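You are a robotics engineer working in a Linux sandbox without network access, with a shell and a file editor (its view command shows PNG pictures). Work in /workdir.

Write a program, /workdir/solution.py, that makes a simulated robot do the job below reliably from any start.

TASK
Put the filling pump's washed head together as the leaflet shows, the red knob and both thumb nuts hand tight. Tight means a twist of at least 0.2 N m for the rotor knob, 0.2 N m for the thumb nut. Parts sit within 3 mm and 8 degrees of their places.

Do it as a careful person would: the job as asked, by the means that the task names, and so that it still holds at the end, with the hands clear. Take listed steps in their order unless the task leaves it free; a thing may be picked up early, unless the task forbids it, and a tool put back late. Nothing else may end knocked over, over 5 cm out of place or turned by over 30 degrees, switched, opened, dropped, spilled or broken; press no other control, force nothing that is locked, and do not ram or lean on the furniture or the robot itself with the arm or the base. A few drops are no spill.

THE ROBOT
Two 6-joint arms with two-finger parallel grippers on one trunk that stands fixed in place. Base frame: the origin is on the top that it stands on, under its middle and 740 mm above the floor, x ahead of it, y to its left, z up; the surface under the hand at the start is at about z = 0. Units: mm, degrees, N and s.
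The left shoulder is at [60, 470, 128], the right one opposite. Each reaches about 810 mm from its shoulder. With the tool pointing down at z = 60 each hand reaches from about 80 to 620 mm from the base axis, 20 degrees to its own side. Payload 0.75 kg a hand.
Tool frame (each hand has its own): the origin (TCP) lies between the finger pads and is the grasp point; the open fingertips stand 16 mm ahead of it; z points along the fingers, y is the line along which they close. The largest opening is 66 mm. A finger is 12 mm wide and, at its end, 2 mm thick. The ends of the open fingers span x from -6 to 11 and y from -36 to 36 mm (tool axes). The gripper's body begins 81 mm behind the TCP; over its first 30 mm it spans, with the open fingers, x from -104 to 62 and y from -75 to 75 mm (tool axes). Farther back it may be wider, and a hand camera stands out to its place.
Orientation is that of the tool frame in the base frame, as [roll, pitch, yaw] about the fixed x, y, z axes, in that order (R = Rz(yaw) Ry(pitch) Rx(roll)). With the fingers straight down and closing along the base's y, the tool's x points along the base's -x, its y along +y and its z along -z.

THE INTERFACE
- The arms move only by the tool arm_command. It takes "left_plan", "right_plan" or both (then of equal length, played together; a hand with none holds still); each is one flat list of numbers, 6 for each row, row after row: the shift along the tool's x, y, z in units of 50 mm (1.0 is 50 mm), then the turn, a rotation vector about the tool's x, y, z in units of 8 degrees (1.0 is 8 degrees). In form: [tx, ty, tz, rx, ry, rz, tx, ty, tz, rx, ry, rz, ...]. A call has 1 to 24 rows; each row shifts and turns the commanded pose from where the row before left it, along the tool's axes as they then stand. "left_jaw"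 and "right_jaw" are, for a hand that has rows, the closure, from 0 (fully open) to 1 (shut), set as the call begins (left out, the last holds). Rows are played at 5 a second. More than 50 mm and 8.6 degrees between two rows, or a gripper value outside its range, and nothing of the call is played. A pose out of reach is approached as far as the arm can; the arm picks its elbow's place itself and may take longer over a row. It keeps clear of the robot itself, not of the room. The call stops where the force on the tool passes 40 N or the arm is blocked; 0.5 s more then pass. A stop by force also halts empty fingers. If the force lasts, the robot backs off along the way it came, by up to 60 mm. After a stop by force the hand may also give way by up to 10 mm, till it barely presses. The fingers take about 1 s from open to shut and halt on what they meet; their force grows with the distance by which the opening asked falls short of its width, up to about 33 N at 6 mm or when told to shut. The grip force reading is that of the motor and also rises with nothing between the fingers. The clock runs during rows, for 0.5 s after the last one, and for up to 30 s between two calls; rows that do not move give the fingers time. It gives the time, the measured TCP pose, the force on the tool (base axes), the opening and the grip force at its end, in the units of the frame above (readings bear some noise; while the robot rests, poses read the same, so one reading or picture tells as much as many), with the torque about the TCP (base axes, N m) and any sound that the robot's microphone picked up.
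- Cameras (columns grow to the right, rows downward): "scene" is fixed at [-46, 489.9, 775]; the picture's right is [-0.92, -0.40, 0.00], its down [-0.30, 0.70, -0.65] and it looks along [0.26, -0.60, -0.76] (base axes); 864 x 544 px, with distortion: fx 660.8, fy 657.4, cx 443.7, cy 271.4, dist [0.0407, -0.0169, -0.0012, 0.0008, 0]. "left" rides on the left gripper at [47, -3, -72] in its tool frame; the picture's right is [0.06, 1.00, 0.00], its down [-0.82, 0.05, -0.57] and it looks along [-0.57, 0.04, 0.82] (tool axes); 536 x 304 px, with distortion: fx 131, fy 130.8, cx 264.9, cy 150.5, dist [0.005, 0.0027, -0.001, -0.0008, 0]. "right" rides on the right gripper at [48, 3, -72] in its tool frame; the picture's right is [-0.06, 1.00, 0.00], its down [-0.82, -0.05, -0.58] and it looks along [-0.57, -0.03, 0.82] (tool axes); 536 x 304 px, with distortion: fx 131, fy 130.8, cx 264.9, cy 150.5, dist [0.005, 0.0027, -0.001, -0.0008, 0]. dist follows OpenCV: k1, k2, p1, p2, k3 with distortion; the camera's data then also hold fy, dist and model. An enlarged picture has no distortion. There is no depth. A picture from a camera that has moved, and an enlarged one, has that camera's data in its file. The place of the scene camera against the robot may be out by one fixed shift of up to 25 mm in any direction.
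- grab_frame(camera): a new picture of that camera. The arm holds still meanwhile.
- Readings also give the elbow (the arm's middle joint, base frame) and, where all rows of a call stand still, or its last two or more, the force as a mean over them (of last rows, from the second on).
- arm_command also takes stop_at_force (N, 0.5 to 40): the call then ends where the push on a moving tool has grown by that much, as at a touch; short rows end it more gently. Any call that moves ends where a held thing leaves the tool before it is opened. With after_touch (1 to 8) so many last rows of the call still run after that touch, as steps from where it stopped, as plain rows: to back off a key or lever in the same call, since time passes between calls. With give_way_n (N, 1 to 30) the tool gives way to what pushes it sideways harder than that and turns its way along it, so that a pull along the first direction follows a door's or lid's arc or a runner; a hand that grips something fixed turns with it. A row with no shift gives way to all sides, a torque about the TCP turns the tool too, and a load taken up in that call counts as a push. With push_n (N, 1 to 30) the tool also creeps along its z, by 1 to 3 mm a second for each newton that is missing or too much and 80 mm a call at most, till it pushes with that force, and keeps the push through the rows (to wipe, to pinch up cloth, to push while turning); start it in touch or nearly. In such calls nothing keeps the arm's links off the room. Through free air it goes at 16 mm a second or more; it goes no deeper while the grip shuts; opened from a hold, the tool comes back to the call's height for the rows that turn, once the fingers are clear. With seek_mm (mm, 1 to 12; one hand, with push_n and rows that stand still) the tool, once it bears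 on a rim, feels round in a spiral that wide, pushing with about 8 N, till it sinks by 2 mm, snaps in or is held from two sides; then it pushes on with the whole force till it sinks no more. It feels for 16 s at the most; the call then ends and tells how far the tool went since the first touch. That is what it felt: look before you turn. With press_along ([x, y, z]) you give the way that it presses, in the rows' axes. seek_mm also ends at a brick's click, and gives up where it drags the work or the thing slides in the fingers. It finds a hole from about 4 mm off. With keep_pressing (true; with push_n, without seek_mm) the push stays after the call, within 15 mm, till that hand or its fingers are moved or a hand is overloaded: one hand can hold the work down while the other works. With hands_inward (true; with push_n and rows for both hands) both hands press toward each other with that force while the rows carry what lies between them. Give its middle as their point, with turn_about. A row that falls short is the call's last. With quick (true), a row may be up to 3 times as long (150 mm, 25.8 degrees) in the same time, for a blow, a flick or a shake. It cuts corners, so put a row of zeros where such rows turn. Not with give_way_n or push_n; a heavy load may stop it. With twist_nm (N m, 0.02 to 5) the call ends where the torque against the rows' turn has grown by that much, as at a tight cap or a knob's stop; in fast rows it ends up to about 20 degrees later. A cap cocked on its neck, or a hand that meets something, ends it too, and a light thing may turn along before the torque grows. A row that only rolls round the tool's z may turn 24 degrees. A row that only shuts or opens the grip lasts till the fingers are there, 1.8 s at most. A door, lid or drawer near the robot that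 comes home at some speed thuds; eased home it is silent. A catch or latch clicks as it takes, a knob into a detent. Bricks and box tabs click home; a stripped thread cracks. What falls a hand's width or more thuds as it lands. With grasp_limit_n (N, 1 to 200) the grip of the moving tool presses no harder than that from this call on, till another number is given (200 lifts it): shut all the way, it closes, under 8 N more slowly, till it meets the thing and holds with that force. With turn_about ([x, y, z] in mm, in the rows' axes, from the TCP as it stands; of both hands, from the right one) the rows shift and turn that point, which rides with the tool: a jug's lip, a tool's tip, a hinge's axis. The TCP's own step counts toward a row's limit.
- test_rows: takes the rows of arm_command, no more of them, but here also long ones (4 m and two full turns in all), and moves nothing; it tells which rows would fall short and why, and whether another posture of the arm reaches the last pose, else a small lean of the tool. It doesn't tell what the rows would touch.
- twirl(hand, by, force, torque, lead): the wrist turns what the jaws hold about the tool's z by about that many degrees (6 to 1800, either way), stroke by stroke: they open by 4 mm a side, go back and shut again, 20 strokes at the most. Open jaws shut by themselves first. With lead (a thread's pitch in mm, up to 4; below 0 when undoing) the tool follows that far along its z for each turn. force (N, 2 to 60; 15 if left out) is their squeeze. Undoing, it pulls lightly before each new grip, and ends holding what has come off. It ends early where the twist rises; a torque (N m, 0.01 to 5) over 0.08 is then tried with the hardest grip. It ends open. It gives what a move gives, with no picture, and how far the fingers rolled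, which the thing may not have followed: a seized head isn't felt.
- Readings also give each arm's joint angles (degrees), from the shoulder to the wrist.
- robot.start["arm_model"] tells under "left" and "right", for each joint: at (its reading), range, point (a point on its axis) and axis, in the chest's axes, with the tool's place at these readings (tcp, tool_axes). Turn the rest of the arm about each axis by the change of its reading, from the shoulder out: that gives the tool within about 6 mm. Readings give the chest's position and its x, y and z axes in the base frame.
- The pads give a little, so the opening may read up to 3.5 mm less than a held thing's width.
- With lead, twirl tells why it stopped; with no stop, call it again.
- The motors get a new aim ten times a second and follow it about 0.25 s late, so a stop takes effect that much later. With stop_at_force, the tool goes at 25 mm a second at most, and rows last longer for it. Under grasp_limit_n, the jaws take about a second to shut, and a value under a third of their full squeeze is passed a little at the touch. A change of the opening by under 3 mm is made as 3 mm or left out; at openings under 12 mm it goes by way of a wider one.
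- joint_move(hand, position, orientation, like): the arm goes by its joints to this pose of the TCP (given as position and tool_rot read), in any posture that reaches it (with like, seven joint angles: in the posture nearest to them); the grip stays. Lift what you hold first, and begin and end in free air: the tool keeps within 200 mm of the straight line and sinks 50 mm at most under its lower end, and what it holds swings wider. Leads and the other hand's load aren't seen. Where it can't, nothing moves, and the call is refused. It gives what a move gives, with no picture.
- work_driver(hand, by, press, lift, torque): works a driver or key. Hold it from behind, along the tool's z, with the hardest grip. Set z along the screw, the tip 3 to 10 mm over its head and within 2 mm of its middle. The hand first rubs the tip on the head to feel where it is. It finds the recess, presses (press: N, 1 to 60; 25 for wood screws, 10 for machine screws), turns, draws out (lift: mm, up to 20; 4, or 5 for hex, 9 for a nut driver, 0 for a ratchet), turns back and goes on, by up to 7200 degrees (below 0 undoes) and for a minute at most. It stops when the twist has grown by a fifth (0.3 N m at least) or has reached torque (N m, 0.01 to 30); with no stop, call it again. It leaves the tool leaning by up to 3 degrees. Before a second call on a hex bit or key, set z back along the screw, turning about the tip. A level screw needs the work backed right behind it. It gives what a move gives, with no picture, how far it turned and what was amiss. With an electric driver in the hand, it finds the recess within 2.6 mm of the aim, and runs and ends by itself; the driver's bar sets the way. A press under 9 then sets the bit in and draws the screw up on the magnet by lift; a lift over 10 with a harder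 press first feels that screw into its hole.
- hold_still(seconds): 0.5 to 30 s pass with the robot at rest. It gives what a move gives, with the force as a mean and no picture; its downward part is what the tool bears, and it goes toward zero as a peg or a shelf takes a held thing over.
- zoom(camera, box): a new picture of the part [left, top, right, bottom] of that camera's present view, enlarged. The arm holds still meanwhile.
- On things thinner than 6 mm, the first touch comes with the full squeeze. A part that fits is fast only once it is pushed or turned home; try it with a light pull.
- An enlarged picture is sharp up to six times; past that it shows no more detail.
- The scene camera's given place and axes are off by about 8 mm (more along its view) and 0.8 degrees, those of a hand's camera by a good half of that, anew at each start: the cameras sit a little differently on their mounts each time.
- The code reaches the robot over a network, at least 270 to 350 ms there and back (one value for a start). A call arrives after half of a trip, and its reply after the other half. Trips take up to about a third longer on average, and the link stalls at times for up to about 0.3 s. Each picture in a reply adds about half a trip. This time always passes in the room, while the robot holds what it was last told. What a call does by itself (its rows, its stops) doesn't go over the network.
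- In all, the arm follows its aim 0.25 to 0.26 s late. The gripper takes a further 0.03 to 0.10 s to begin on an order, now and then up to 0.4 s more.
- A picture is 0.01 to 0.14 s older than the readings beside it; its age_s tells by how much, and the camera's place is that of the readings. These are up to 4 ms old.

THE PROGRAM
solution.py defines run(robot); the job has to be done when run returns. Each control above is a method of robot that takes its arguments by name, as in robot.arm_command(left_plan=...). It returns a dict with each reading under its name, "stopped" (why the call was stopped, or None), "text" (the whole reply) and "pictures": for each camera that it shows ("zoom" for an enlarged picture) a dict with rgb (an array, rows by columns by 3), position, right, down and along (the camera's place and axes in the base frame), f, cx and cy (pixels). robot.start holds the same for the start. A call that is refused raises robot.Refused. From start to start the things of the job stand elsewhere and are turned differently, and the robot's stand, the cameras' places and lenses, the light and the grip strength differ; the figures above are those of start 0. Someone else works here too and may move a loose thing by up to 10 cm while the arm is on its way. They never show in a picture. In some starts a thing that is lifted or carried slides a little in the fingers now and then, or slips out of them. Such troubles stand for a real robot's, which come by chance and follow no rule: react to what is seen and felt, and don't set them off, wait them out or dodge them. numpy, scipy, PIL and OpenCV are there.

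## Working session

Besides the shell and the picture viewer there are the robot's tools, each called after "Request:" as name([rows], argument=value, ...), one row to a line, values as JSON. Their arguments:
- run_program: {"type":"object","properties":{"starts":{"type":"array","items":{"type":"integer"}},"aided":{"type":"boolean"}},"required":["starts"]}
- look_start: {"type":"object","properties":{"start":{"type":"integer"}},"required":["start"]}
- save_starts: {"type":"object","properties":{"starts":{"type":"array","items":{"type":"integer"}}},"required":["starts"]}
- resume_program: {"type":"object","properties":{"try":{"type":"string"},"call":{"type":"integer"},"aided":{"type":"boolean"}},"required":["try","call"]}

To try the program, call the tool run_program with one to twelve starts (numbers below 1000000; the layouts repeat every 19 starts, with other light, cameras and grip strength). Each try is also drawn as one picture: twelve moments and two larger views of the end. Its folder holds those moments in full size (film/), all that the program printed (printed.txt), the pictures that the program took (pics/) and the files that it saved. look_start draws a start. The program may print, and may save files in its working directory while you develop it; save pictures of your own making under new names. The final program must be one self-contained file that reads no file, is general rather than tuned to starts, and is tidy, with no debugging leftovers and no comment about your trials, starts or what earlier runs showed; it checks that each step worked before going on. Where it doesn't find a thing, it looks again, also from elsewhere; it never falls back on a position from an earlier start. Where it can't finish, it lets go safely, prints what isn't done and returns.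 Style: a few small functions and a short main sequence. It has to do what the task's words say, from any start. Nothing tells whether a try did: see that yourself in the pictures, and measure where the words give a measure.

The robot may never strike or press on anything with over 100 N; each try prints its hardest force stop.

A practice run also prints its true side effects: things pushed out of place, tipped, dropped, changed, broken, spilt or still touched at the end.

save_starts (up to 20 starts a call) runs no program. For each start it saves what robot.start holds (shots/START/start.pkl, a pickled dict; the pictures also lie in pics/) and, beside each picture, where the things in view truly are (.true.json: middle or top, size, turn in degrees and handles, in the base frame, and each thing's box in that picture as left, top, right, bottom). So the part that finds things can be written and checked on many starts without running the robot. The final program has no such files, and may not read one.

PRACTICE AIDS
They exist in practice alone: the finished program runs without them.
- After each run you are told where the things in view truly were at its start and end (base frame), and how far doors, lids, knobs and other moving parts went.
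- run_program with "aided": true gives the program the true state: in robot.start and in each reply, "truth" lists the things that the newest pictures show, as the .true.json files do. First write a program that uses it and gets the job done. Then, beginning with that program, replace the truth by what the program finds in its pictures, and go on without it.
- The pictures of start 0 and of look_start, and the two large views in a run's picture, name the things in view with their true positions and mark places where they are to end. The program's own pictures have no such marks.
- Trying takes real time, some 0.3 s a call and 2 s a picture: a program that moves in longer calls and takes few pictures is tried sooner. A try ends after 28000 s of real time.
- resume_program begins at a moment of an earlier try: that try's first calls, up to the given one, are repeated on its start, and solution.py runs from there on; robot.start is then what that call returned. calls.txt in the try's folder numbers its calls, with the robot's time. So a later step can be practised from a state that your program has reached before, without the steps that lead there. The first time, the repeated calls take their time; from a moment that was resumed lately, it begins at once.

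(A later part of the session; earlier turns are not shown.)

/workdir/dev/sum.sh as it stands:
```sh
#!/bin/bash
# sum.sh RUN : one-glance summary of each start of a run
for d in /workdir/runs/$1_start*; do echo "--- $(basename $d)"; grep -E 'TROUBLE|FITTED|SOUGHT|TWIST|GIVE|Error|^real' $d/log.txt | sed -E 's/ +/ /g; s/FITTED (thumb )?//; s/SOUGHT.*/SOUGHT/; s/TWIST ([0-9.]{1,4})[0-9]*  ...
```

```bash
cd /workdir; dev/sum.sh 037 2>&1 | grep -A1 -E 'start(72|73|76|81|82)'; cat dev/build.sh; ls runs/037_start81 runs/037_start81/film; wc -l dev/p*.py
```

```text
--- 037_start72
 rotor 233.7; roller 273.1; roller 329.1; roller 407.9; roller 487.2; disc 526.9; T0; T0.37; T0.40; knob 718.1; track 763.0; cover 803.1; T0; T0.31; T0.39; nut 1004.7; TROUBLE the thumb nut doesn't sit in its place; T0; T0; T0.44; T0.29; nut 1346.3;real 3392 cpu 126;
--- 037_start73
 rotor 220.6; roller 260.0; roller 298.9; roller 339.6; TROUBLE the roller isn't where it was; roller 447.8; disc 493.0; T0; T0; T0; T0.45; T0.59; knob 693.8; track 744.0; TROUBLE the cover has slipped in the fingers; GIVE UP 35.4; TROUBLE the cover isn't where it was; cover 877.2; T0; T0; T0.41; T0.39; nut 1096.5; T0; T0; T0.38; T0.32; nut 1292.7;real 3258 cpu 123;
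--
--- 037_start76
 TROUBLE stopped in row 3 (left hand): the held thing left the tool; the commanded pose is now the measured on; GIVE UP 0.0; rotor 268.0; roller 307.8; roller 381.1; roller 479.7; roller 528.7; disc 572.0; T0.34; T0.44; knob 748.2; track 799.0; cover 854.7; TROUBLE stopped in row 4 (left hand): the held thing left the tool; the commanded pose is now the measured on; GIVE UP 0.0; T0; T0.40; T0.41; nut 1107.2; T0; T0.34; T0.40; nut 1365.3;real 3402 cpu 124;
--
--- 037_start81
 rotor 225.8; SOUGHT; roller 287.7; roller 407.2; roller 492.3; roller 577.6; disc 626.1; T0; T0.38; T0.45; knob 809.2; track 863.7; cover 910.1; TROUBLE the thumb nut isn't where it was; T0; T0.36; T0.41; nut 1141.9; T0; T0.18; T0.42; T0.45; nut 1362.4;real 4034 cpu 131;
--- 037_start82
 TROUBLE stopped in row 6 (left hand): the held thing left the tool; the commanded pose is now the measured on; GIVE UP 0.0; rotor 273.6; roller 308.2; roller 351.4; roller 390.2; roller 429.9; disc 470.2; T0; T0; T0.35; T0.37; knob 695.2; track 751.9; cover 800.4; T0; T0; T0.37; T0.41; nut 1007.3; T0; T0.15; T0.31; T0.39; nut 1203.8;real 3150 cpu 115;
#!/bin/bash
# build.sh [experiment files]: solution.py = parts + hook + experiment ; build.sh final: parts only
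cd /workdir/dev
cat p[0-9]_*.py > main.py
if [ "$1" = final ]; then cp main.py ../solution.py; else cat main.py hook.py "$@" > ../solution.py; fi
python3 -c "import ast;ast.parse(open('/workdir/solution.py').read())" && python3 -c "import main"
runs/037_start81:
calls.txt
ck_0.pkl
ck_1.pkl
ck_10.pkl
ck_2.pkl
ck_3.pkl
ck_4.pkl
ck_5.pkl
ck_6.pkl
ck_7.pkl
ck_8.pkl
ck_9.pkl
film
film.png
log.txt
pics
printed.txt
solution.py
v001.jpg
v001.pkl
v002.jpg
v002.pkl
v003.jpg
v004.jpg
v004.pkl
v005.jpg
v005.pkl
v006.jpg
v006.pkl
v007.jpg
v007.pkl
v008.jpg
v008.pkl
v009.jpg
v009.pkl
v010.jpg
v010.pkl
v011.jpg
v011.pkl
v012.jpg
v012.pkl
v013.jpg
v013.pkl
v014.jpg
v014.pkl
v015.jpg
v015.pkl
v016.jpg
v016.pkl
v017.jpg
v017.pkl
v018.jpg
v018.pkl
v019.jpg
v019.pkl
v020.jpg
v020.pkl
v021.jpg
v021.pkl
v022.jpg
v022.pkl
v023.jpg
v023.pkl
v024.jpg
v024.pkl
v025.jpg
v025.pkl
v026.jpg
v026.pkl
v027.jpg
v027.pkl
v028.jpg
v028.pkl
v029.jpg
v029.pkl
v030.jpg
v030.pkl
v031.jpg
v031.pkl
v032.jpg
v032.pkl
v033.jpg
v033.pkl
v034.jpg
v034.pkl
v035.jpg
v035.pkl
v036.jpg
v036.pkl
v037.jpg
v037.pkl
v038.jpg
v038.pkl
v039.jpg
v039.pkl
v040.jpg
v040.pkl
v041.jpg
v041.pkl
v042.jpg
v042.pkl
v043.jpg
v043.pkl
v044.jpg
v044.pkl
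v045.jpg
v045.pkl
v046.jpg
v046.pkl
v047.jpg
v047.pkl
v048.jpg
v048.pkl
v049.jpg
v049.pkl
v050.jpg
v050.pkl
v051.jpg
v051.pkl
v052.jpg
v052.pkl
v053.jpg
v053.pkl
v054.jpg
v054.pkl
v055.jpg
v055.pkl
v056.jpg
v056.pkl
v057.jpg
v057.pkl
v058.jpg
v058.pkl
v059.jpg
v059.pkl
v060.jpg
v060.pkl
v061.jpg
v061.pkl
v062.jpg
v062.pkl
v063.jpg
v063.pkl
v064.jpg
v064.pkl
v065.jpg
v065.pkl
v066.jpg
v066.pkl
v067.jpg
v067.pkl
v068.jpg
v068.pkl
v069.jpg
v069.pkl
v070.jpg
v070.pkl
v071.jpg
v071.pkl
v072.jpg
v072.pkl
v073.jpg
v073.pkl
v074.jpg
v074.pkl
v075.jpg
v075.pkl
v076.jpg
v076.pkl
v077.jpg
v077.pkl
v078.jpg
v078.pkl
v079.jpg
v079.pkl
v080.jpg
v080.pkl
v081.jpg
v081.pkl
v082.jpg
v082.pkl
v083.jpg
v083.pkl
v084.jpg
v084.pkl
v085.jpg
v085.pkl
v086.jpg
v086.pkl
v087.jpg
v087.pkl
v088.jpg
v088.pkl
v089.jpg
v089.pkl
v090.jpg
v090.pkl
v091.jpg
v091.pkl
v092.jpg
v092.pkl
v093.jpg
v093.pkl
v094.jpg
v094.pkl
v095.jpg
v095.pkl
v096.jpg
v096.pkl
v097.jpg
v097.pkl
v098.jpg
v098.pkl
v099.jpg
v099.pkl
v100.jpg
v100.pkl
v101.jpg
v101.pkl
v102.jpg
v102.pkl
v103.jpg
v103.pkl
v104.jpg
v104.pkl
v105.jpg
v105.pkl
v106.jpg
v106.pkl
v107.jpg
v107.pkl
v108.jpg
v108.pkl
v109.jpg
v109.pkl
v110.jpg
v110.pkl
v111.jpg
v111.pkl
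v112.jpg
v112.pkl
v113.jpg
v113.pkl
v114.jpg
v114.pkl
v115.jpg
v115.pkl
v116.jpg
v116.pkl
v117.jpg
v117.pkl
v118.jpg
v118.pkl
v119.jpg
v119.pkl
v120.jpg
v120.pkl
v121.jpg
v121.pkl
v122.jpg
v122.pkl
v123.jpg
v123.pkl
v124.jpg
v124.pkl
v125.jpg
v125.pkl
v126.jpg
v126.pkl
v127.jpg
v127.pkl
v128.jpg
v128.pkl
v129.jpg
v129.pkl
v130.jpg
v130.pkl
v131.jpg
v131.pkl
v132.jpg
v132.pkl
v133.jpg
v133.pkl
v134.jpg
v134.pkl
v135.jpg
v135.pkl
v136.jpg
v136.pkl
v137.jpg
v137.pkl
v138.jpg
v138.pkl
v139.jpg
v139.pkl
v140.jpg
v140.pkl
v141.jpg
v141.pkl
v142.jpg
v142.pkl
v143.jpg
v143.pkl
v144.jpg
v144.pkl
v145.jpg
v145.pkl
v146.jpg
v146.pkl
v147.jpg
v147.pkl
v148.jpg
v148.pkl
v149.jpg
v149.pkl
v150.jpg
v150.pkl
v151.jpg
v151.pkl
v152.jpg
v152.pkl
v153.jpg
v153.pkl
v154.jpg
v154.pkl
v155.jpg
v155.pkl
v156.jpg
v156.pkl
v157.jpg
v157.pkl
v158.jpg
v158.pkl
v159.jpg
v159.pkl
v160.jpg
v160.pkl
v161.jpg
v161.pkl
v162.jpg
v162.pkl
v163.jpg
v163.pkl
v164.jpg
v164.pkl
v165.jpg
v165.pkl
v166.jpg
v166.pkl
v167.jpg
v167.pkl
v168.jpg
v168.pkl
v169.jpg
v169.pkl
v170.jpg
v170.pkl
v171.jpg
v171.pkl
v172.jpg
v172.pkl
v173.jpg
v173.pkl
v174.jpg
v174.pkl
v175.jpg
v175.pkl
v176.jpg
v176.pkl
v177.jpg
v177.pkl
v178.jpg
v178.pkl
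v179.jpg
v179.pkl
v180.jpg
v180.pkl
v181.jpg
v181.pkl
v182.jpg
v182.pkl
v183.jpg
v183.pkl
v184.jpg
v184.pkl
v185.jpg
v185.pkl
v186.jpg
v186.pkl
v187.jpg
v187.pkl
v188.jpg
v188.pkl
v189.jpg
v189.pkl
v190.jpg
v190.pkl
v191.jpg
v191.pkl
v192.jpg
v192.pkl
v193.jpg
v193.pkl

runs/037_start81/film:
00_0s.png
01_36s.png
02_93s.png
03_141s.png
04_206s.png
05_334s.png
06_460s.png
07_703s.png
08_826s.png
09_968s.png
10_1192s.png
11_1369s.png
  349 dev/p1_geo.py
  206 dev/p2_arm.py
   93 dev/p3_parts.py
   81 dev/p4_find.py
   73 dev/p5_search.py
  118 dev/p6_plan.py
  132 dev/p7_cell.py
  337 dev/p8_work.py
   27 dev/pumpfit.py
 1416 total
```

```bash
cd /workdir; dev/build.sh final; cat solution.py | sed -n 1,480p
```

```text
"""Puts the filling pump's head together: rotor, four rollers, disc, knob, track, cover, two thumb nuts.

Things are found by fitting the edges of simple solid models to enlarged pictures. Each arm is first
calibrated on its own fingers and on the pump. Poses are 4x4 matrices; units are mm and degrees.
"""
from contextlib import suppress
from dataclasses import dataclass, replace
from functools import lru_cache, partial
from itertools import product

import cv2
import numpy as np
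from numpy.lib.stride_tricks import sliding_window_view
from scipy.linalg import eigvalsh
from scipy.optimize import least_squares
from scipy.spatial.transform import Rotation

inv, norm = np.linalg.inv, np.linalg.norm
UP = np.array([0.0, 0.0, 1.0])


class Trouble(Exception):
    """A step that did not work."""


# ---------------------------------------------------------------- poses

def pose(at=(0, 0, 0), turn=(0, 0, 0)):
    """A pose from a place and a rotation vector."""
    T = np.eye(4)
    T[:3, :3] = cv2.Rodrigues(np.radians(np.array(turn, float)))[0]
    T[:3, 3] = at
    return T


def about(axis, angle):
    return pose(turn=np.eye(3)["xyz".index(axis)] * angle)


def turn_of(T):
    return np.degrees(cv2.Rodrigues(np.ascontiguousarray(T[:3, :3]))[0][:, 0])


def tilt_of(T):
    return np.degrees(np.arccos(np.clip(T[2, 2], -1, 1)))


def carry(T, points):
    return np.asarray(points, float) @ T[:3, :3].T + T[:3, 3]


def moved(T, shift=(0, 0, 0), turn=(0, 0, 0), pivot=None):
    """T turned about a point (its own origin by default) and shifted, in the outer axes."""
    pivot = T[:3, 3] if pivot is None else np.asarray(pivot)
    return pose(pivot + shift, turn) @ pose(-pivot) @ T


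def close(A, B):
    return norm((A - B)[:3, 3]) < 25 and norm(turn_of(inv(A) @ B)) < 25


def swing(a, b):
    """The shortest rotation vector that takes direction a to direction b."""
    axis = np.cross(a, b)
    return np.degrees(np.arctan2(norm(axis), a @ b)) * axis / (norm(axis) + 1e-12)


def wrap(angle, period=360):
    return (angle + period / 2) % period - period / 2


DOWN = about("y", 180)


# ---------------------------------------------------------------- solid models

def box(hx, hy, r=0.01, x=0, y=0, bevel=0):
    return (x, y, hx, hy, r, bevel)


def disc(r, x=0, y=0, bevel=0):
    return (x, y, r, r, r, bevel)


def outside(shape, p):
    """Signed distance of points from a rounded rectangle."""
    x, y, hx, hy, r, _ = shape
    a, b = np.abs(p[..., 0] - x) - hx + r, np.abs(p[..., 1] - y) - hy + r
    return np.hypot(np.maximum(a, 0), np.maximum(b, 0)) + np.minimum(np.maximum(a, b), 0) - r


def section(loops, p, under_top=9.0):
    """Signed distance of points from an outline with holes, whose top edges may be bevelled."""
    d = outside(loops[0], p) + np.maximum(loops[0][5] - under_top, 0)
    for hole in loops[1:]:
        d = np.maximum(d, np.maximum(hole[5] - under_top, 0) - outside(hole, p))
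    return d


def rim(shape, step):
    """Points round a rounded rectangle, and the outward normals there."""
    x, y, hx, hy, r, _ = shape
    a = (np.arange(4)[:, None] + np.linspace(0, 1, 17)).ravel() * np.pi / 2
    n = np.c_[np.cos(a), np.sin(a)]
    p = np.repeat([[1, 1], [-1, 1], [-1, -1], [1, -1]], 17, 0) * [hx - r, hy - r] + r * n + [x, y]
    ring = np.c_[p, n][np.arange(69) % 68]
    s = np.r_[0, np.cumsum(norm(np.diff(ring[:, :2], axis=0), axis=1))]
    count = max(16, round(s[-1] / step))
    out = np.stack([np.interp((np.arange(count) + 0.5) * s[-1] / count, s, c) for c in ring.T], 1)
    return out[:, :2], out[:, 2:]


class Model:
    """A thing made of upright prisms, each given as (bottom, top, outline, holes...)."""

    def __init__(self, solids, step=1.5):
        self.solids, self.walls, rims = solids, [], []
        for z0, z1, *loops in solids:
            for k, shape in enumerate(loops):
                p, n = rim(shape, step)
                keep = np.abs(section(loops, p)) < 0.1
                p, n, bevel = p[keep], n[keep], shape[5]
                for z, out in [(z0, 0), (z1 - bevel, 0)] + [(z1, bevel if k else -bevel)] * (bevel > 0):
                    rims.append(np.c_[p + out * n, np.full(len(p), z), -n[:, 1], n[:, 0], np.zeros(len(p))])
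            if z1 - z0 > 3:
                heights = np.linspace(z0 + 0.7, z1 - 0.7 - loops[0][5], int((z1 - z0) / step) + 1)
                self.walls.append((loops[0], heights))
        self.rims = np.vstack(rims)
        self.points = self.rims[:, :3]
        self.middle = (self.points.min(0) + self.points.max(0)) / 2
        self.radius = norm(self.points - self.middle, axis=1).max()

    def distance(self, p):
        """Roughly how far points lie outside the thing."""
        return np.min([np.maximum(section(loops, p), np.maximum(z0 - p[..., 2], p[..., 2] - z1))
                       for z0, z1, *loops in self.solids], 0)

    def edges(self, eye):
        """Points and directions of the rims, and of the walls' outlines as seen from eye."""
        out = [self.rims]
        for (x, y, hx, hy, r, _), z in self.walls:
            corners = np.array([[1, 1], [-1, 1], [-1, -1], [1, -1]]) * [hx - r, hy - r] + [x, y]
            if r > 0.9:
                d = eye[:2] - corners
                toward = np.arctan2(d[:, 1], d[:, 0])
                off = wrap(toward - toward[0], 2 * np.pi)
                ends = [off.argmin(), off.argmax()]
                a = toward[ends] + np.arccos(np.minimum(r / (norm(d[ends], axis=1) + 1e-9), 1)) * [1, -1]
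                corners = corners[ends] + r * np.c_[np.cos(a), np.sin(a)]
            line = np.zeros((len(corners), len(z), 6))
            line[..., :2], line[..., 2], line[..., 5] = corners[:, None], z, 1
            out.append(line.reshape(-1, 6))
        return np.vstack(out)

    def hides(self, points, eye):
        """Which of the points the thing hides from eye (all in its own frame)."""
        hidden = np.zeros(len(points), bool)
        ray = eye - points
        ray = ray / norm(ray, axis=1)[:, None] + 1e-9
        for z0, z1, *loops in self.solids:
            x, y, hx, hy = loops[0][:4]
            a, b = ([x - hx, y - hy, z0] - points) / ray, ([x + hx, y + hy, z1] - points) / ray
            enter, leave = np.maximum(np.minimum(a, b).max(1), 0.3), np.maximum(a, b).min(1)
            i = np.flatnonzero((leave > enter + 0.05) & ~hidden)
            if len(i):
                t = enter[i, None] + (leave - enter)[i, None] * np.linspace(0.02, 0.98, 9)
                p = points[i, None] + t[..., None] * ray[i, None]
                hidden[i] = (section(loops, p, z1 - p[..., 2]) < -0.12).any(1)
        return hidden


class Group:
    """Several models, each at its own pose, that are fitted as one."""

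    def __init__(self, members):
        self.members = members
        self.points = np.vstack([carry(X, model.points) for model, X in members])
        self.middle = (self.points.min(0) + self.points.max(0)) / 2

    def edges(self, eye):
        parts = [(model.edges(carry(inv(X), eye)), X) for model, X in self.members]
        return np.vstack([np.c_[carry(X, e[:, :3]), e[:, 3:] @ X[:3, :3].T] for e, X in parts])

    def hides(self, points, eye):
        return np.any([model.hides(carry(inv(X), points), carry(inv(X), eye)) for model, X in self.members], 0)


class Fingers:
    """The outline of both fingers as the hand's camera sees it, in the tool's frame."""
    OUTLINE = np.array([[18, 125, -35], [18, 25.2, -35], [15.2, 18.25, -20], [8.5, 1.6, 16], [8.5, 0, 16],
                        [-1.4, 0, 16], [-14.6, 3.6, -20], [-33, 8.6, -70], [-33, 125, -70]])
    middle = np.array([0, 0, 16])

    def __init__(self, gap):
        self.outlines = [(self.OUTLINE + [0, gap / 2, 0]) * [1, side, 1] for side in (1, -1)]

    def edges(self, eye):
        t = np.linspace(0.05, 0.95, 20)[:, None]
        return np.vstack([np.c_[a + t * (b - a), np.tile((b - a) / norm(b - a), (len(t), 1))]
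                          for line in self.outlines for a, b in line[[[2, 3], [4, 5], [5, 6]]]])

    def hides(self, points, eye):
        return np.zeros(len(points), bool)


# ---------------------------------------------------------------- fitting models to pictures

FAINT = 0.012  # the change of log brightness per pixel at which an edge begins to count


def sample(image, pixels, mode=cv2.INTER_LINEAR):
    return cv2.remap(image, pixels.astype(np.float32), None, mode)


def camera_of(picture):
    T = pose(picture["position"])
    T[:3, :3] = Rotation.from_matrix(np.array([picture[k] for k in ("right", "down", "along")]).T).as_matrix()
    return T


class View:
    """An enlarged picture, with the pose of its camera."""

    def __init__(self, picture, camera):
        self.rgb, self.camera, self.maps = picture["rgb"], camera, {}
        self.f, self.centre = picture["f"], np.array([picture["cx"], picture["cy"]])
        self.tone = cv2.GaussianBlur(np.log(self.rgb.astype(np.float32) + 30), (0, 0), 0.8)
        self.free = np.zeros(self.rgb.shape[:2], np.uint8)
        self.free[3:-3, 3:-3] = 1

    def pixel(self, points):
        p = (points - self.camera[:3, 3]) @ self.camera[:3, :3]
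        return self.f * p[..., :2] / np.maximum(p[..., 2:], 1) + self.centre

    def scale(self, point):
        """Pixels to the millimetre at that point."""
        return self.f / max((point - self.camera[:3, 3]) @ self.camera[:3, 2], 1)

    def shift(self, point, pixels):
        """The step that moves a point by so many pixels: a level one, unless the camera sees it from the side."""
        old = point - self.camera[:3, 3]
        new = old + self.camera[:3, :2] @ pixels / self.scale(point)
        return new * (old[2] / new[2] if new[2] < -0.3 * norm(new) else 1) - old

    def shows(self, points):
        return sample(self.free, self.pixel(points).reshape(1, -1, 2), cv2.INTER_NEAREST)[0] > 0

    def blank(self, outline):
        corners = [np.int32(self.pixel(outline))]
        cv2.polylines(cv2.fillPoly(self.free, corners, 0), corners, True, 0, 9)

    def in_sight(self, points, blockers):
        """The numbers of the points that nothing hides."""
        i = np.flatnonzero(self.shows(points))
        for model, X in blockers:
            i = i[~model.hides(carry(inv(X), points[i]), carry(inv(X), self.camera[:3, 3]))]
        return i

    def contour(self, model, X, blockers=()):
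        """The edge points of a thing at X that should be in sight, with their pixels and normals."""
        edges = model.edges(carry(inv(X), self.camera[:3, 3]))
        P = carry(X, edges[:, :3])
        i = self.in_sight(P, [(model, X), *blockers])
        cells = self.pixel(P[i]) // max(self.scale(carry(X, model.middle)), 2)
        i = i[np.unique(cells @ [1, 9999], return_index=True)[1]]
        uv = self.pixel(P[i])
        along = self.pixel(P[i] + edges[i, 3:] @ X[:3, :3].T * 0.1) - uv
        return edges[i, :3], uv, along[:, ::-1] * [1, -1] / (norm(along, axis=1)[:, None] + 1e-9)

    def peaks(self, uv, n, reach):
        """Offset and weight of each edge met within reach pixels across each contour point."""
        line = uv[:, None] + np.arange(-reach - 2, reach + 3)[:, None] * n[:, None]
        tone = sum(sample(self.tone, line + k * n[:, None, ::-1] * [1, -1]) for k in (-1.5, 0, 1.5)) / 3
        slope = norm(tone[:, 2:] - tone[:, :-2], axis=2) / 2 * sample(self.free, line[:, 1:-1], cv2.INTER_NEAREST)
        a, b, c = slope[:, :-2], slope[:, 1:-1], slope[:, 2:]
        at = np.arange(-reach, reach + 1) + np.clip((c - a) / (2 * (2 * b - a - c) + 1e-9), -0.5, 0.5)
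        return at, ((b >= a) & (b > c)) * b ** 2 / (b ** 2 + (2 * FAINT) ** 2)

    def edge_maps(self, shrink):
        """The picture's edges sorted into 12 directions, at a smaller scale and spread out a little."""
        if shrink not in self.maps:
            small = cv2.resize(self.tone, None, fx=1 / shrink, fy=1 / shrink, interpolation=cv2.INTER_AREA)
            gx, gy = (cv2.Scharr(small, cv2.CV_32F, *d) / 32 for d in ((1, 0), (0, 1)))
            xx, yy, xy = (gx * gx).sum(2), (gy * gy).sum(2), (gx * gy).sum(2)
            angle, power = np.arctan2(2 * xy, xx - yy), xx + yy
            power = power / (power + 0.5 * cv2.blur(power, (7, 7)) + FAINT ** 2)
            power *= cv2.resize(self.free, power.shape[::-1], interpolation=cv2.INTER_NEAREST)
            maps = np.stack([power * np.exp(5 * (np.cos(angle - k * np.pi / 6) - 1)) for k in range(12)])
            self.maps[shrink] = np.float32([cv2.GaussianBlur(m, (0, 0), 0.8) for m in maps - maps.mean(0)])
        return self.maps[shrink]


def refine(view, model, X, blockers, slack, reach):
    """Fit a thing's edges to the picture, within about slack (shift, height, tilt, yaw) of X.

    Gives its pose and the share of its edges that agree with the picture."""
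    prior, total = 1 / np.repeat(slack, [2, 1, 2, 1]) ** 2, np.zeros(6)
    for width in reach:
        P, uv, n = view.contour(model, X, blockers)
        if len(P) < 15:
            return X, 0.0
        at, weight = view.peaks(uv, n, width + 1)
        middle = carry(X, model.middle)
        J = np.stack([((view.pixel(carry(moved(X, d[:3], d[3:], middle), P)) - uv) * n).sum(1) / 0.05
                      for d in np.eye(6) * 0.05], 1)
        step, rows = np.zeros(6), np.arange(len(P))
        for sigma in np.geomspace(width * 0.6, max(width * 0.2, 0.7), 5):
            w = weight * np.exp(-0.5 * ((at - (J @ step)[:, None]) / sigma) ** 2)
            best = w.argmax(1)
            w = w[rows, best]
            A = J.T * w / (4 * sigma ** 2)
            step = np.linalg.solve(A @ J + np.diag(prior), A @ at[rows, best] - prior * total)
        X, total = moved(X, step[:3], step[3:], middle), total + step
    return X, w.sum() / (len(w) + 5)


def match(view, model, guesses, reach, grain=0.7, blockers=(), slack=(8, 8, 8, 8), keep=4, places=1):
    """Slide each guess over the picture by up to reach mm and refine the likeliest, which are to be spread over
    so many places. Gives the fits, best first."""
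    scale = np.median([view.scale(carry(X, model.middle)) for X in guesses])
    shrink = int(np.clip(round(scale * grain), 1, 12))
    r = min(int(reach * scale / shrink) + 1, 60)
    padded = np.pad(view.edge_maps(shrink), ((0, 0), (r, r + 1), (r, r + 1)))
    windows, found = sliding_window_view(padded, (2 * r + 1, 2 * r + 1), (1, 2)), []
    for X in guesses:
        _, uv, n = view.contour(model, X, blockers)
        if len(uv) < 15:
            continue
        u, v = ((uv + 0.5) / shrink).astype(int).T
        k = np.round(np.arctan2(n[:, 1], n[:, 0]) * 12 / np.pi).astype(int) % 12
        score, middle = windows[k, v, u].sum(0) / (len(k) + 20), carry(X, model.middle)
        for _ in range(places + 1):
            _, top, _, at = cv2.minMaxLoc(score)
            cv2.circle(score, at, 4 * places, -1, -1)
            found.append((top, X, middle, (np.array(at) - r) * shrink))
    fits, tried = [], []
    for _, X, middle, slide in sorted(found, key=lambda f: -f[0]):
        shift = view.shift(middle, slide)
        if len(tried) < keep and sum(norm(middle + shift - place) < 15 for place in tried) < keep / places:
            tried.append(middle + shift)
            fits.append(refine(view, model, moved(X, shift), blockers, slack, (3 * shrink + 2, 2 * shrink + 1, 4, 3)))
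    return sorted(fits, key=lambda f: -f[1]) or [(guesses[0], 0.0)]


def spread(X, shifts=(0,), heights=(0,), yaws=(0,), pivot=None):
    """Guesses round the pose X."""
    return [moved(X, (x, y, z), UP * yaw, pivot) for x, y, z, yaw in product(shifts, shifts, heights, yaws)]


# ---------------------------------------------------------------- the arms

UPPER_ARM, FOREARM, HAND = 305.9, 300.0, 199.7
JOINT_RANGE = np.array([[-170, -88, 14, -150, 18, -168], [170, 80, 164, 150, 123, 168]])
LAG = np.array([0.12, 0.65, 0.4, 0.2, 0.22, 0.15])  # how far a joint's command has to lead before it follows
TRAVEL_HEIGHT = 200


def forward(shoulder, q):
    """The tool's pose at these angles of waist, shoulder, elbow, forearm roll, wrist pitch and wrist roll."""
    T = pose(shoulder, UP * q[0]) @ about("y", q[1]) @ pose(UP * UPPER_ARM, (0, q[2], 0))
    return T @ pose(UP * FOREARM, UP * q[3]) @ about("y", q[4]) @ about("z", q[5]) @ pose(UP * HAND)


def joints(shoulder, T, least_bend=0):
    """The joint angles for a pose of the tool; where it is out of reach, the elbow keeps the least bend."""
    x, y, z = T[:3, 3] - HAND * T[:3, 2] - shoulder
    cosine = (x * x + y * y + z * z - UPPER_ARM ** 2 - FOREARM ** 2) / (2 * UPPER_ARM * FOREARM)
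    elbow = np.arccos(min(cosine, np.cos(np.radians(least_bend))))
    lift = np.arctan2(np.hypot(x, y), z) - np.arctan2(FOREARM * np.sin(elbow), UPPER_ARM + FOREARM * np.cos(elbow))
    q = np.degrees([np.arctan2(y, x), lift, elbow])
    W = (about("z", q[0]) @ about("y", q[1] + q[2])).T @ T
    return np.r_[q, np.degrees([np.arctan2(W[1, 2], W[0, 2]), np.arccos(W[2, 2]), np.arctan2(W[2, 1], -W[2, 0])])]


def lifted(T):
    return moved(T, UP * max(TRAVEL_HEIGHT - T[2, 3], 0))


class Arm:
    """One arm with its hand and camera. Its poses are true ones: the joints' zero errors are taken out."""

    def __init__(self, robot, side):
        self.robot, self.side, self.sign = robot, side, 1 if side == "left" else -1
        self.shoulder = np.array([60, 470 * self.sign, 128])
        self.note(robot.start)
        self.zero_error, self.aim, self.lag = np.zeros(6), self.reading, np.array([-LAG, LAG])
        self.lens = robot.start["pictures"][side]
        given = inv(self.tool) @ camera_of(self.lens)
        self.given_mount = moved(given, np.array([47.5, -2.7 * self.sign, -71]) - given[:3, 3])
        self.camera_bias = self.lens["position"] - (self.tool @ self.given_mount)[:3, 3]
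        self.mount = self.given_mount

    def note(self, reply):
        T = pose(reply[self.side + "_position"])
        T[:3, :3] = Rotation.from_euler("xyz", reply[self.side + "_tool_rot"], degrees=True).as_matrix()
        self.reading, self.gap = joints(self.shoulder, T), reply[self.side + "_finger_gap"]
        self.reply = reply

    @property
    def tool(self):
        return forward(self.shoulder, self.reading + self.zero_error)

    @property
    def twist(self):
        """The torque with which the wrist turns what it holds clockwise."""
        return -forward(self.shoulder, self.reading)[:3, 2] @ self.reply[self.side + "_torque"]

    @property
    def bears(self):
        """Whether the hand presses down on something."""
        return self.reply[self.side + "_contact_force"][2] > 12

    def command(self, rows, gap=None, **options):
        if gap is not None:
            options[self.side + "_jaw"] = float(np.clip(1 - gap / 66, 0, 1))
        for i in range(0, len(rows), 24):
            self.note(self.robot.arm_command(**{self.side + "_plan": np.ravel(rows[i:i + 24]).tolist()}, **options))
            why = self.reply["stopped"] or "out of reach" in self.reply["text"] and f"the {self.side} arm fell short"
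            if why:
                self.relax()
                if np.any(rows):
                    raise Trouble(why)

    def relax(self):
        """Command the pose that holds the hand where it is, so that the commanded pose is known again."""
        self.aim = self.reading + self.lag.mean(0) - self.sag(self.reading)
        T = forward(self.shoulder, self.aim)
        angles = Rotation.from_matrix(T[:3, :3]).as_euler("xyz", degrees=True)
        with suppress(self.robot.Refused):
            self.note(self.robot.joint_move(hand=self.side, position=T[:3, 3].tolist(), orientation=angles.tolist(),
                                            like=self.reply[self.side + "_joint angles"]))

    def sag(self, q):
        """How far the arm's weight takes the joints past their command."""
        reach = UPPER_ARM * np.sin(np.radians(q[1])) + FOREARM * np.sin(np.radians(q[1] + q[2]))
        return np.array([0, (reach - 200) / 320, 0.5, 0, 0, 0])

    def rows(self, aims):
        """The rows that lead from the first of these joint angles through the others."""
        path = [forward(self.shoulder, q) for q in aims]
        return np.array([np.r_[S[:3, 3] / 50, turn_of(S) / 8] for S in inv(path[:-1]) @ path[1:]])

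    def goal(self, T, on_the_way=False):
        """The joints' readings at a pose."""
        return np.clip(joints(self.shoulder, T, JOINT_RANGE[0, 2] + 10 * on_the_way), *JOINT_RANGE) - self.zero_error

    def passes(self, *poses):
        """Whether the arm could go through these poses without meeting the robot's body."""
        way = np.array([self.aim] + [self.goal(T, T is not poses[-1]) for T in poses])
        s = np.r_[0, np.cumsum(norm(np.diff(way, axis=0) * [3, 3, 3, 1, 1, 1], axis=1) + 1)]
        at = np.union1d(s, np.linspace(0, s[-1], 25 - len(poses)))
        rows = self.rows(np.transpose([np.interp(at, s, angles) for angles in way.T]))
        return "body" not in self.robot.test_rows(**{self.side + "_plan": rows.ravel().tolist()})["text"]

    def route(self, *poses):
        """A way up and across from which the arm can go down through these poses, or None."""
        ends = [lifted(self.tool), lifted(poses[0])]
        detour = [moved(T, (230, 230 * self.sign, TRAVEL_HEIGHT + HAND) - carry(T, -HAND * UP)) for T in ends]
        return next((way for way in (ends, [ends[0], *detour, ends[1]]) if self.passes(*way, *poses)), None)

    def reaches(self, T):
        """Whether the robot's body leaves room for the hand at, round and over a pose."""
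        wrist = carry(T, -HAND * UP)
        if min(norm((wrist - stand)[:2]) for stand in (self.shoulder, UP)) > 230:
            return True
        return all(self.route(T, *spread(T, (-7, 7), heights)) for heights in ((-6,), (20, 45)))

    def move(self, *poses, step=45, gap=None):
        """Go through these poses by the joints, step mm to a row, with each joint led by its lag."""
        q, rows = self.reading, []
        for T in poses:
            goal = self.goal(T, T is not poses[-1])
            way = np.clip((goal - q) / 0.12, -1, 1)
            lead = self.lag.mean(0) + way * np.diff(self.lag, axis=0)[0] / 2
            length = norm((T - forward(self.shoulder, q + self.zero_error))[:3, 3])
            for count in range(int(length / (step + 8)) + 1, 200):
                aims = [a + lead - self.sag(a) for a in np.linspace(q, goal, count + 1)[1:]]
                steps = self.rows([self.aim, *aims])
                if norm(steps[:, :3], axis=1).max() < 0.98 and norm(steps[:, 3:], axis=1).max() < 1.05:
                    break
```

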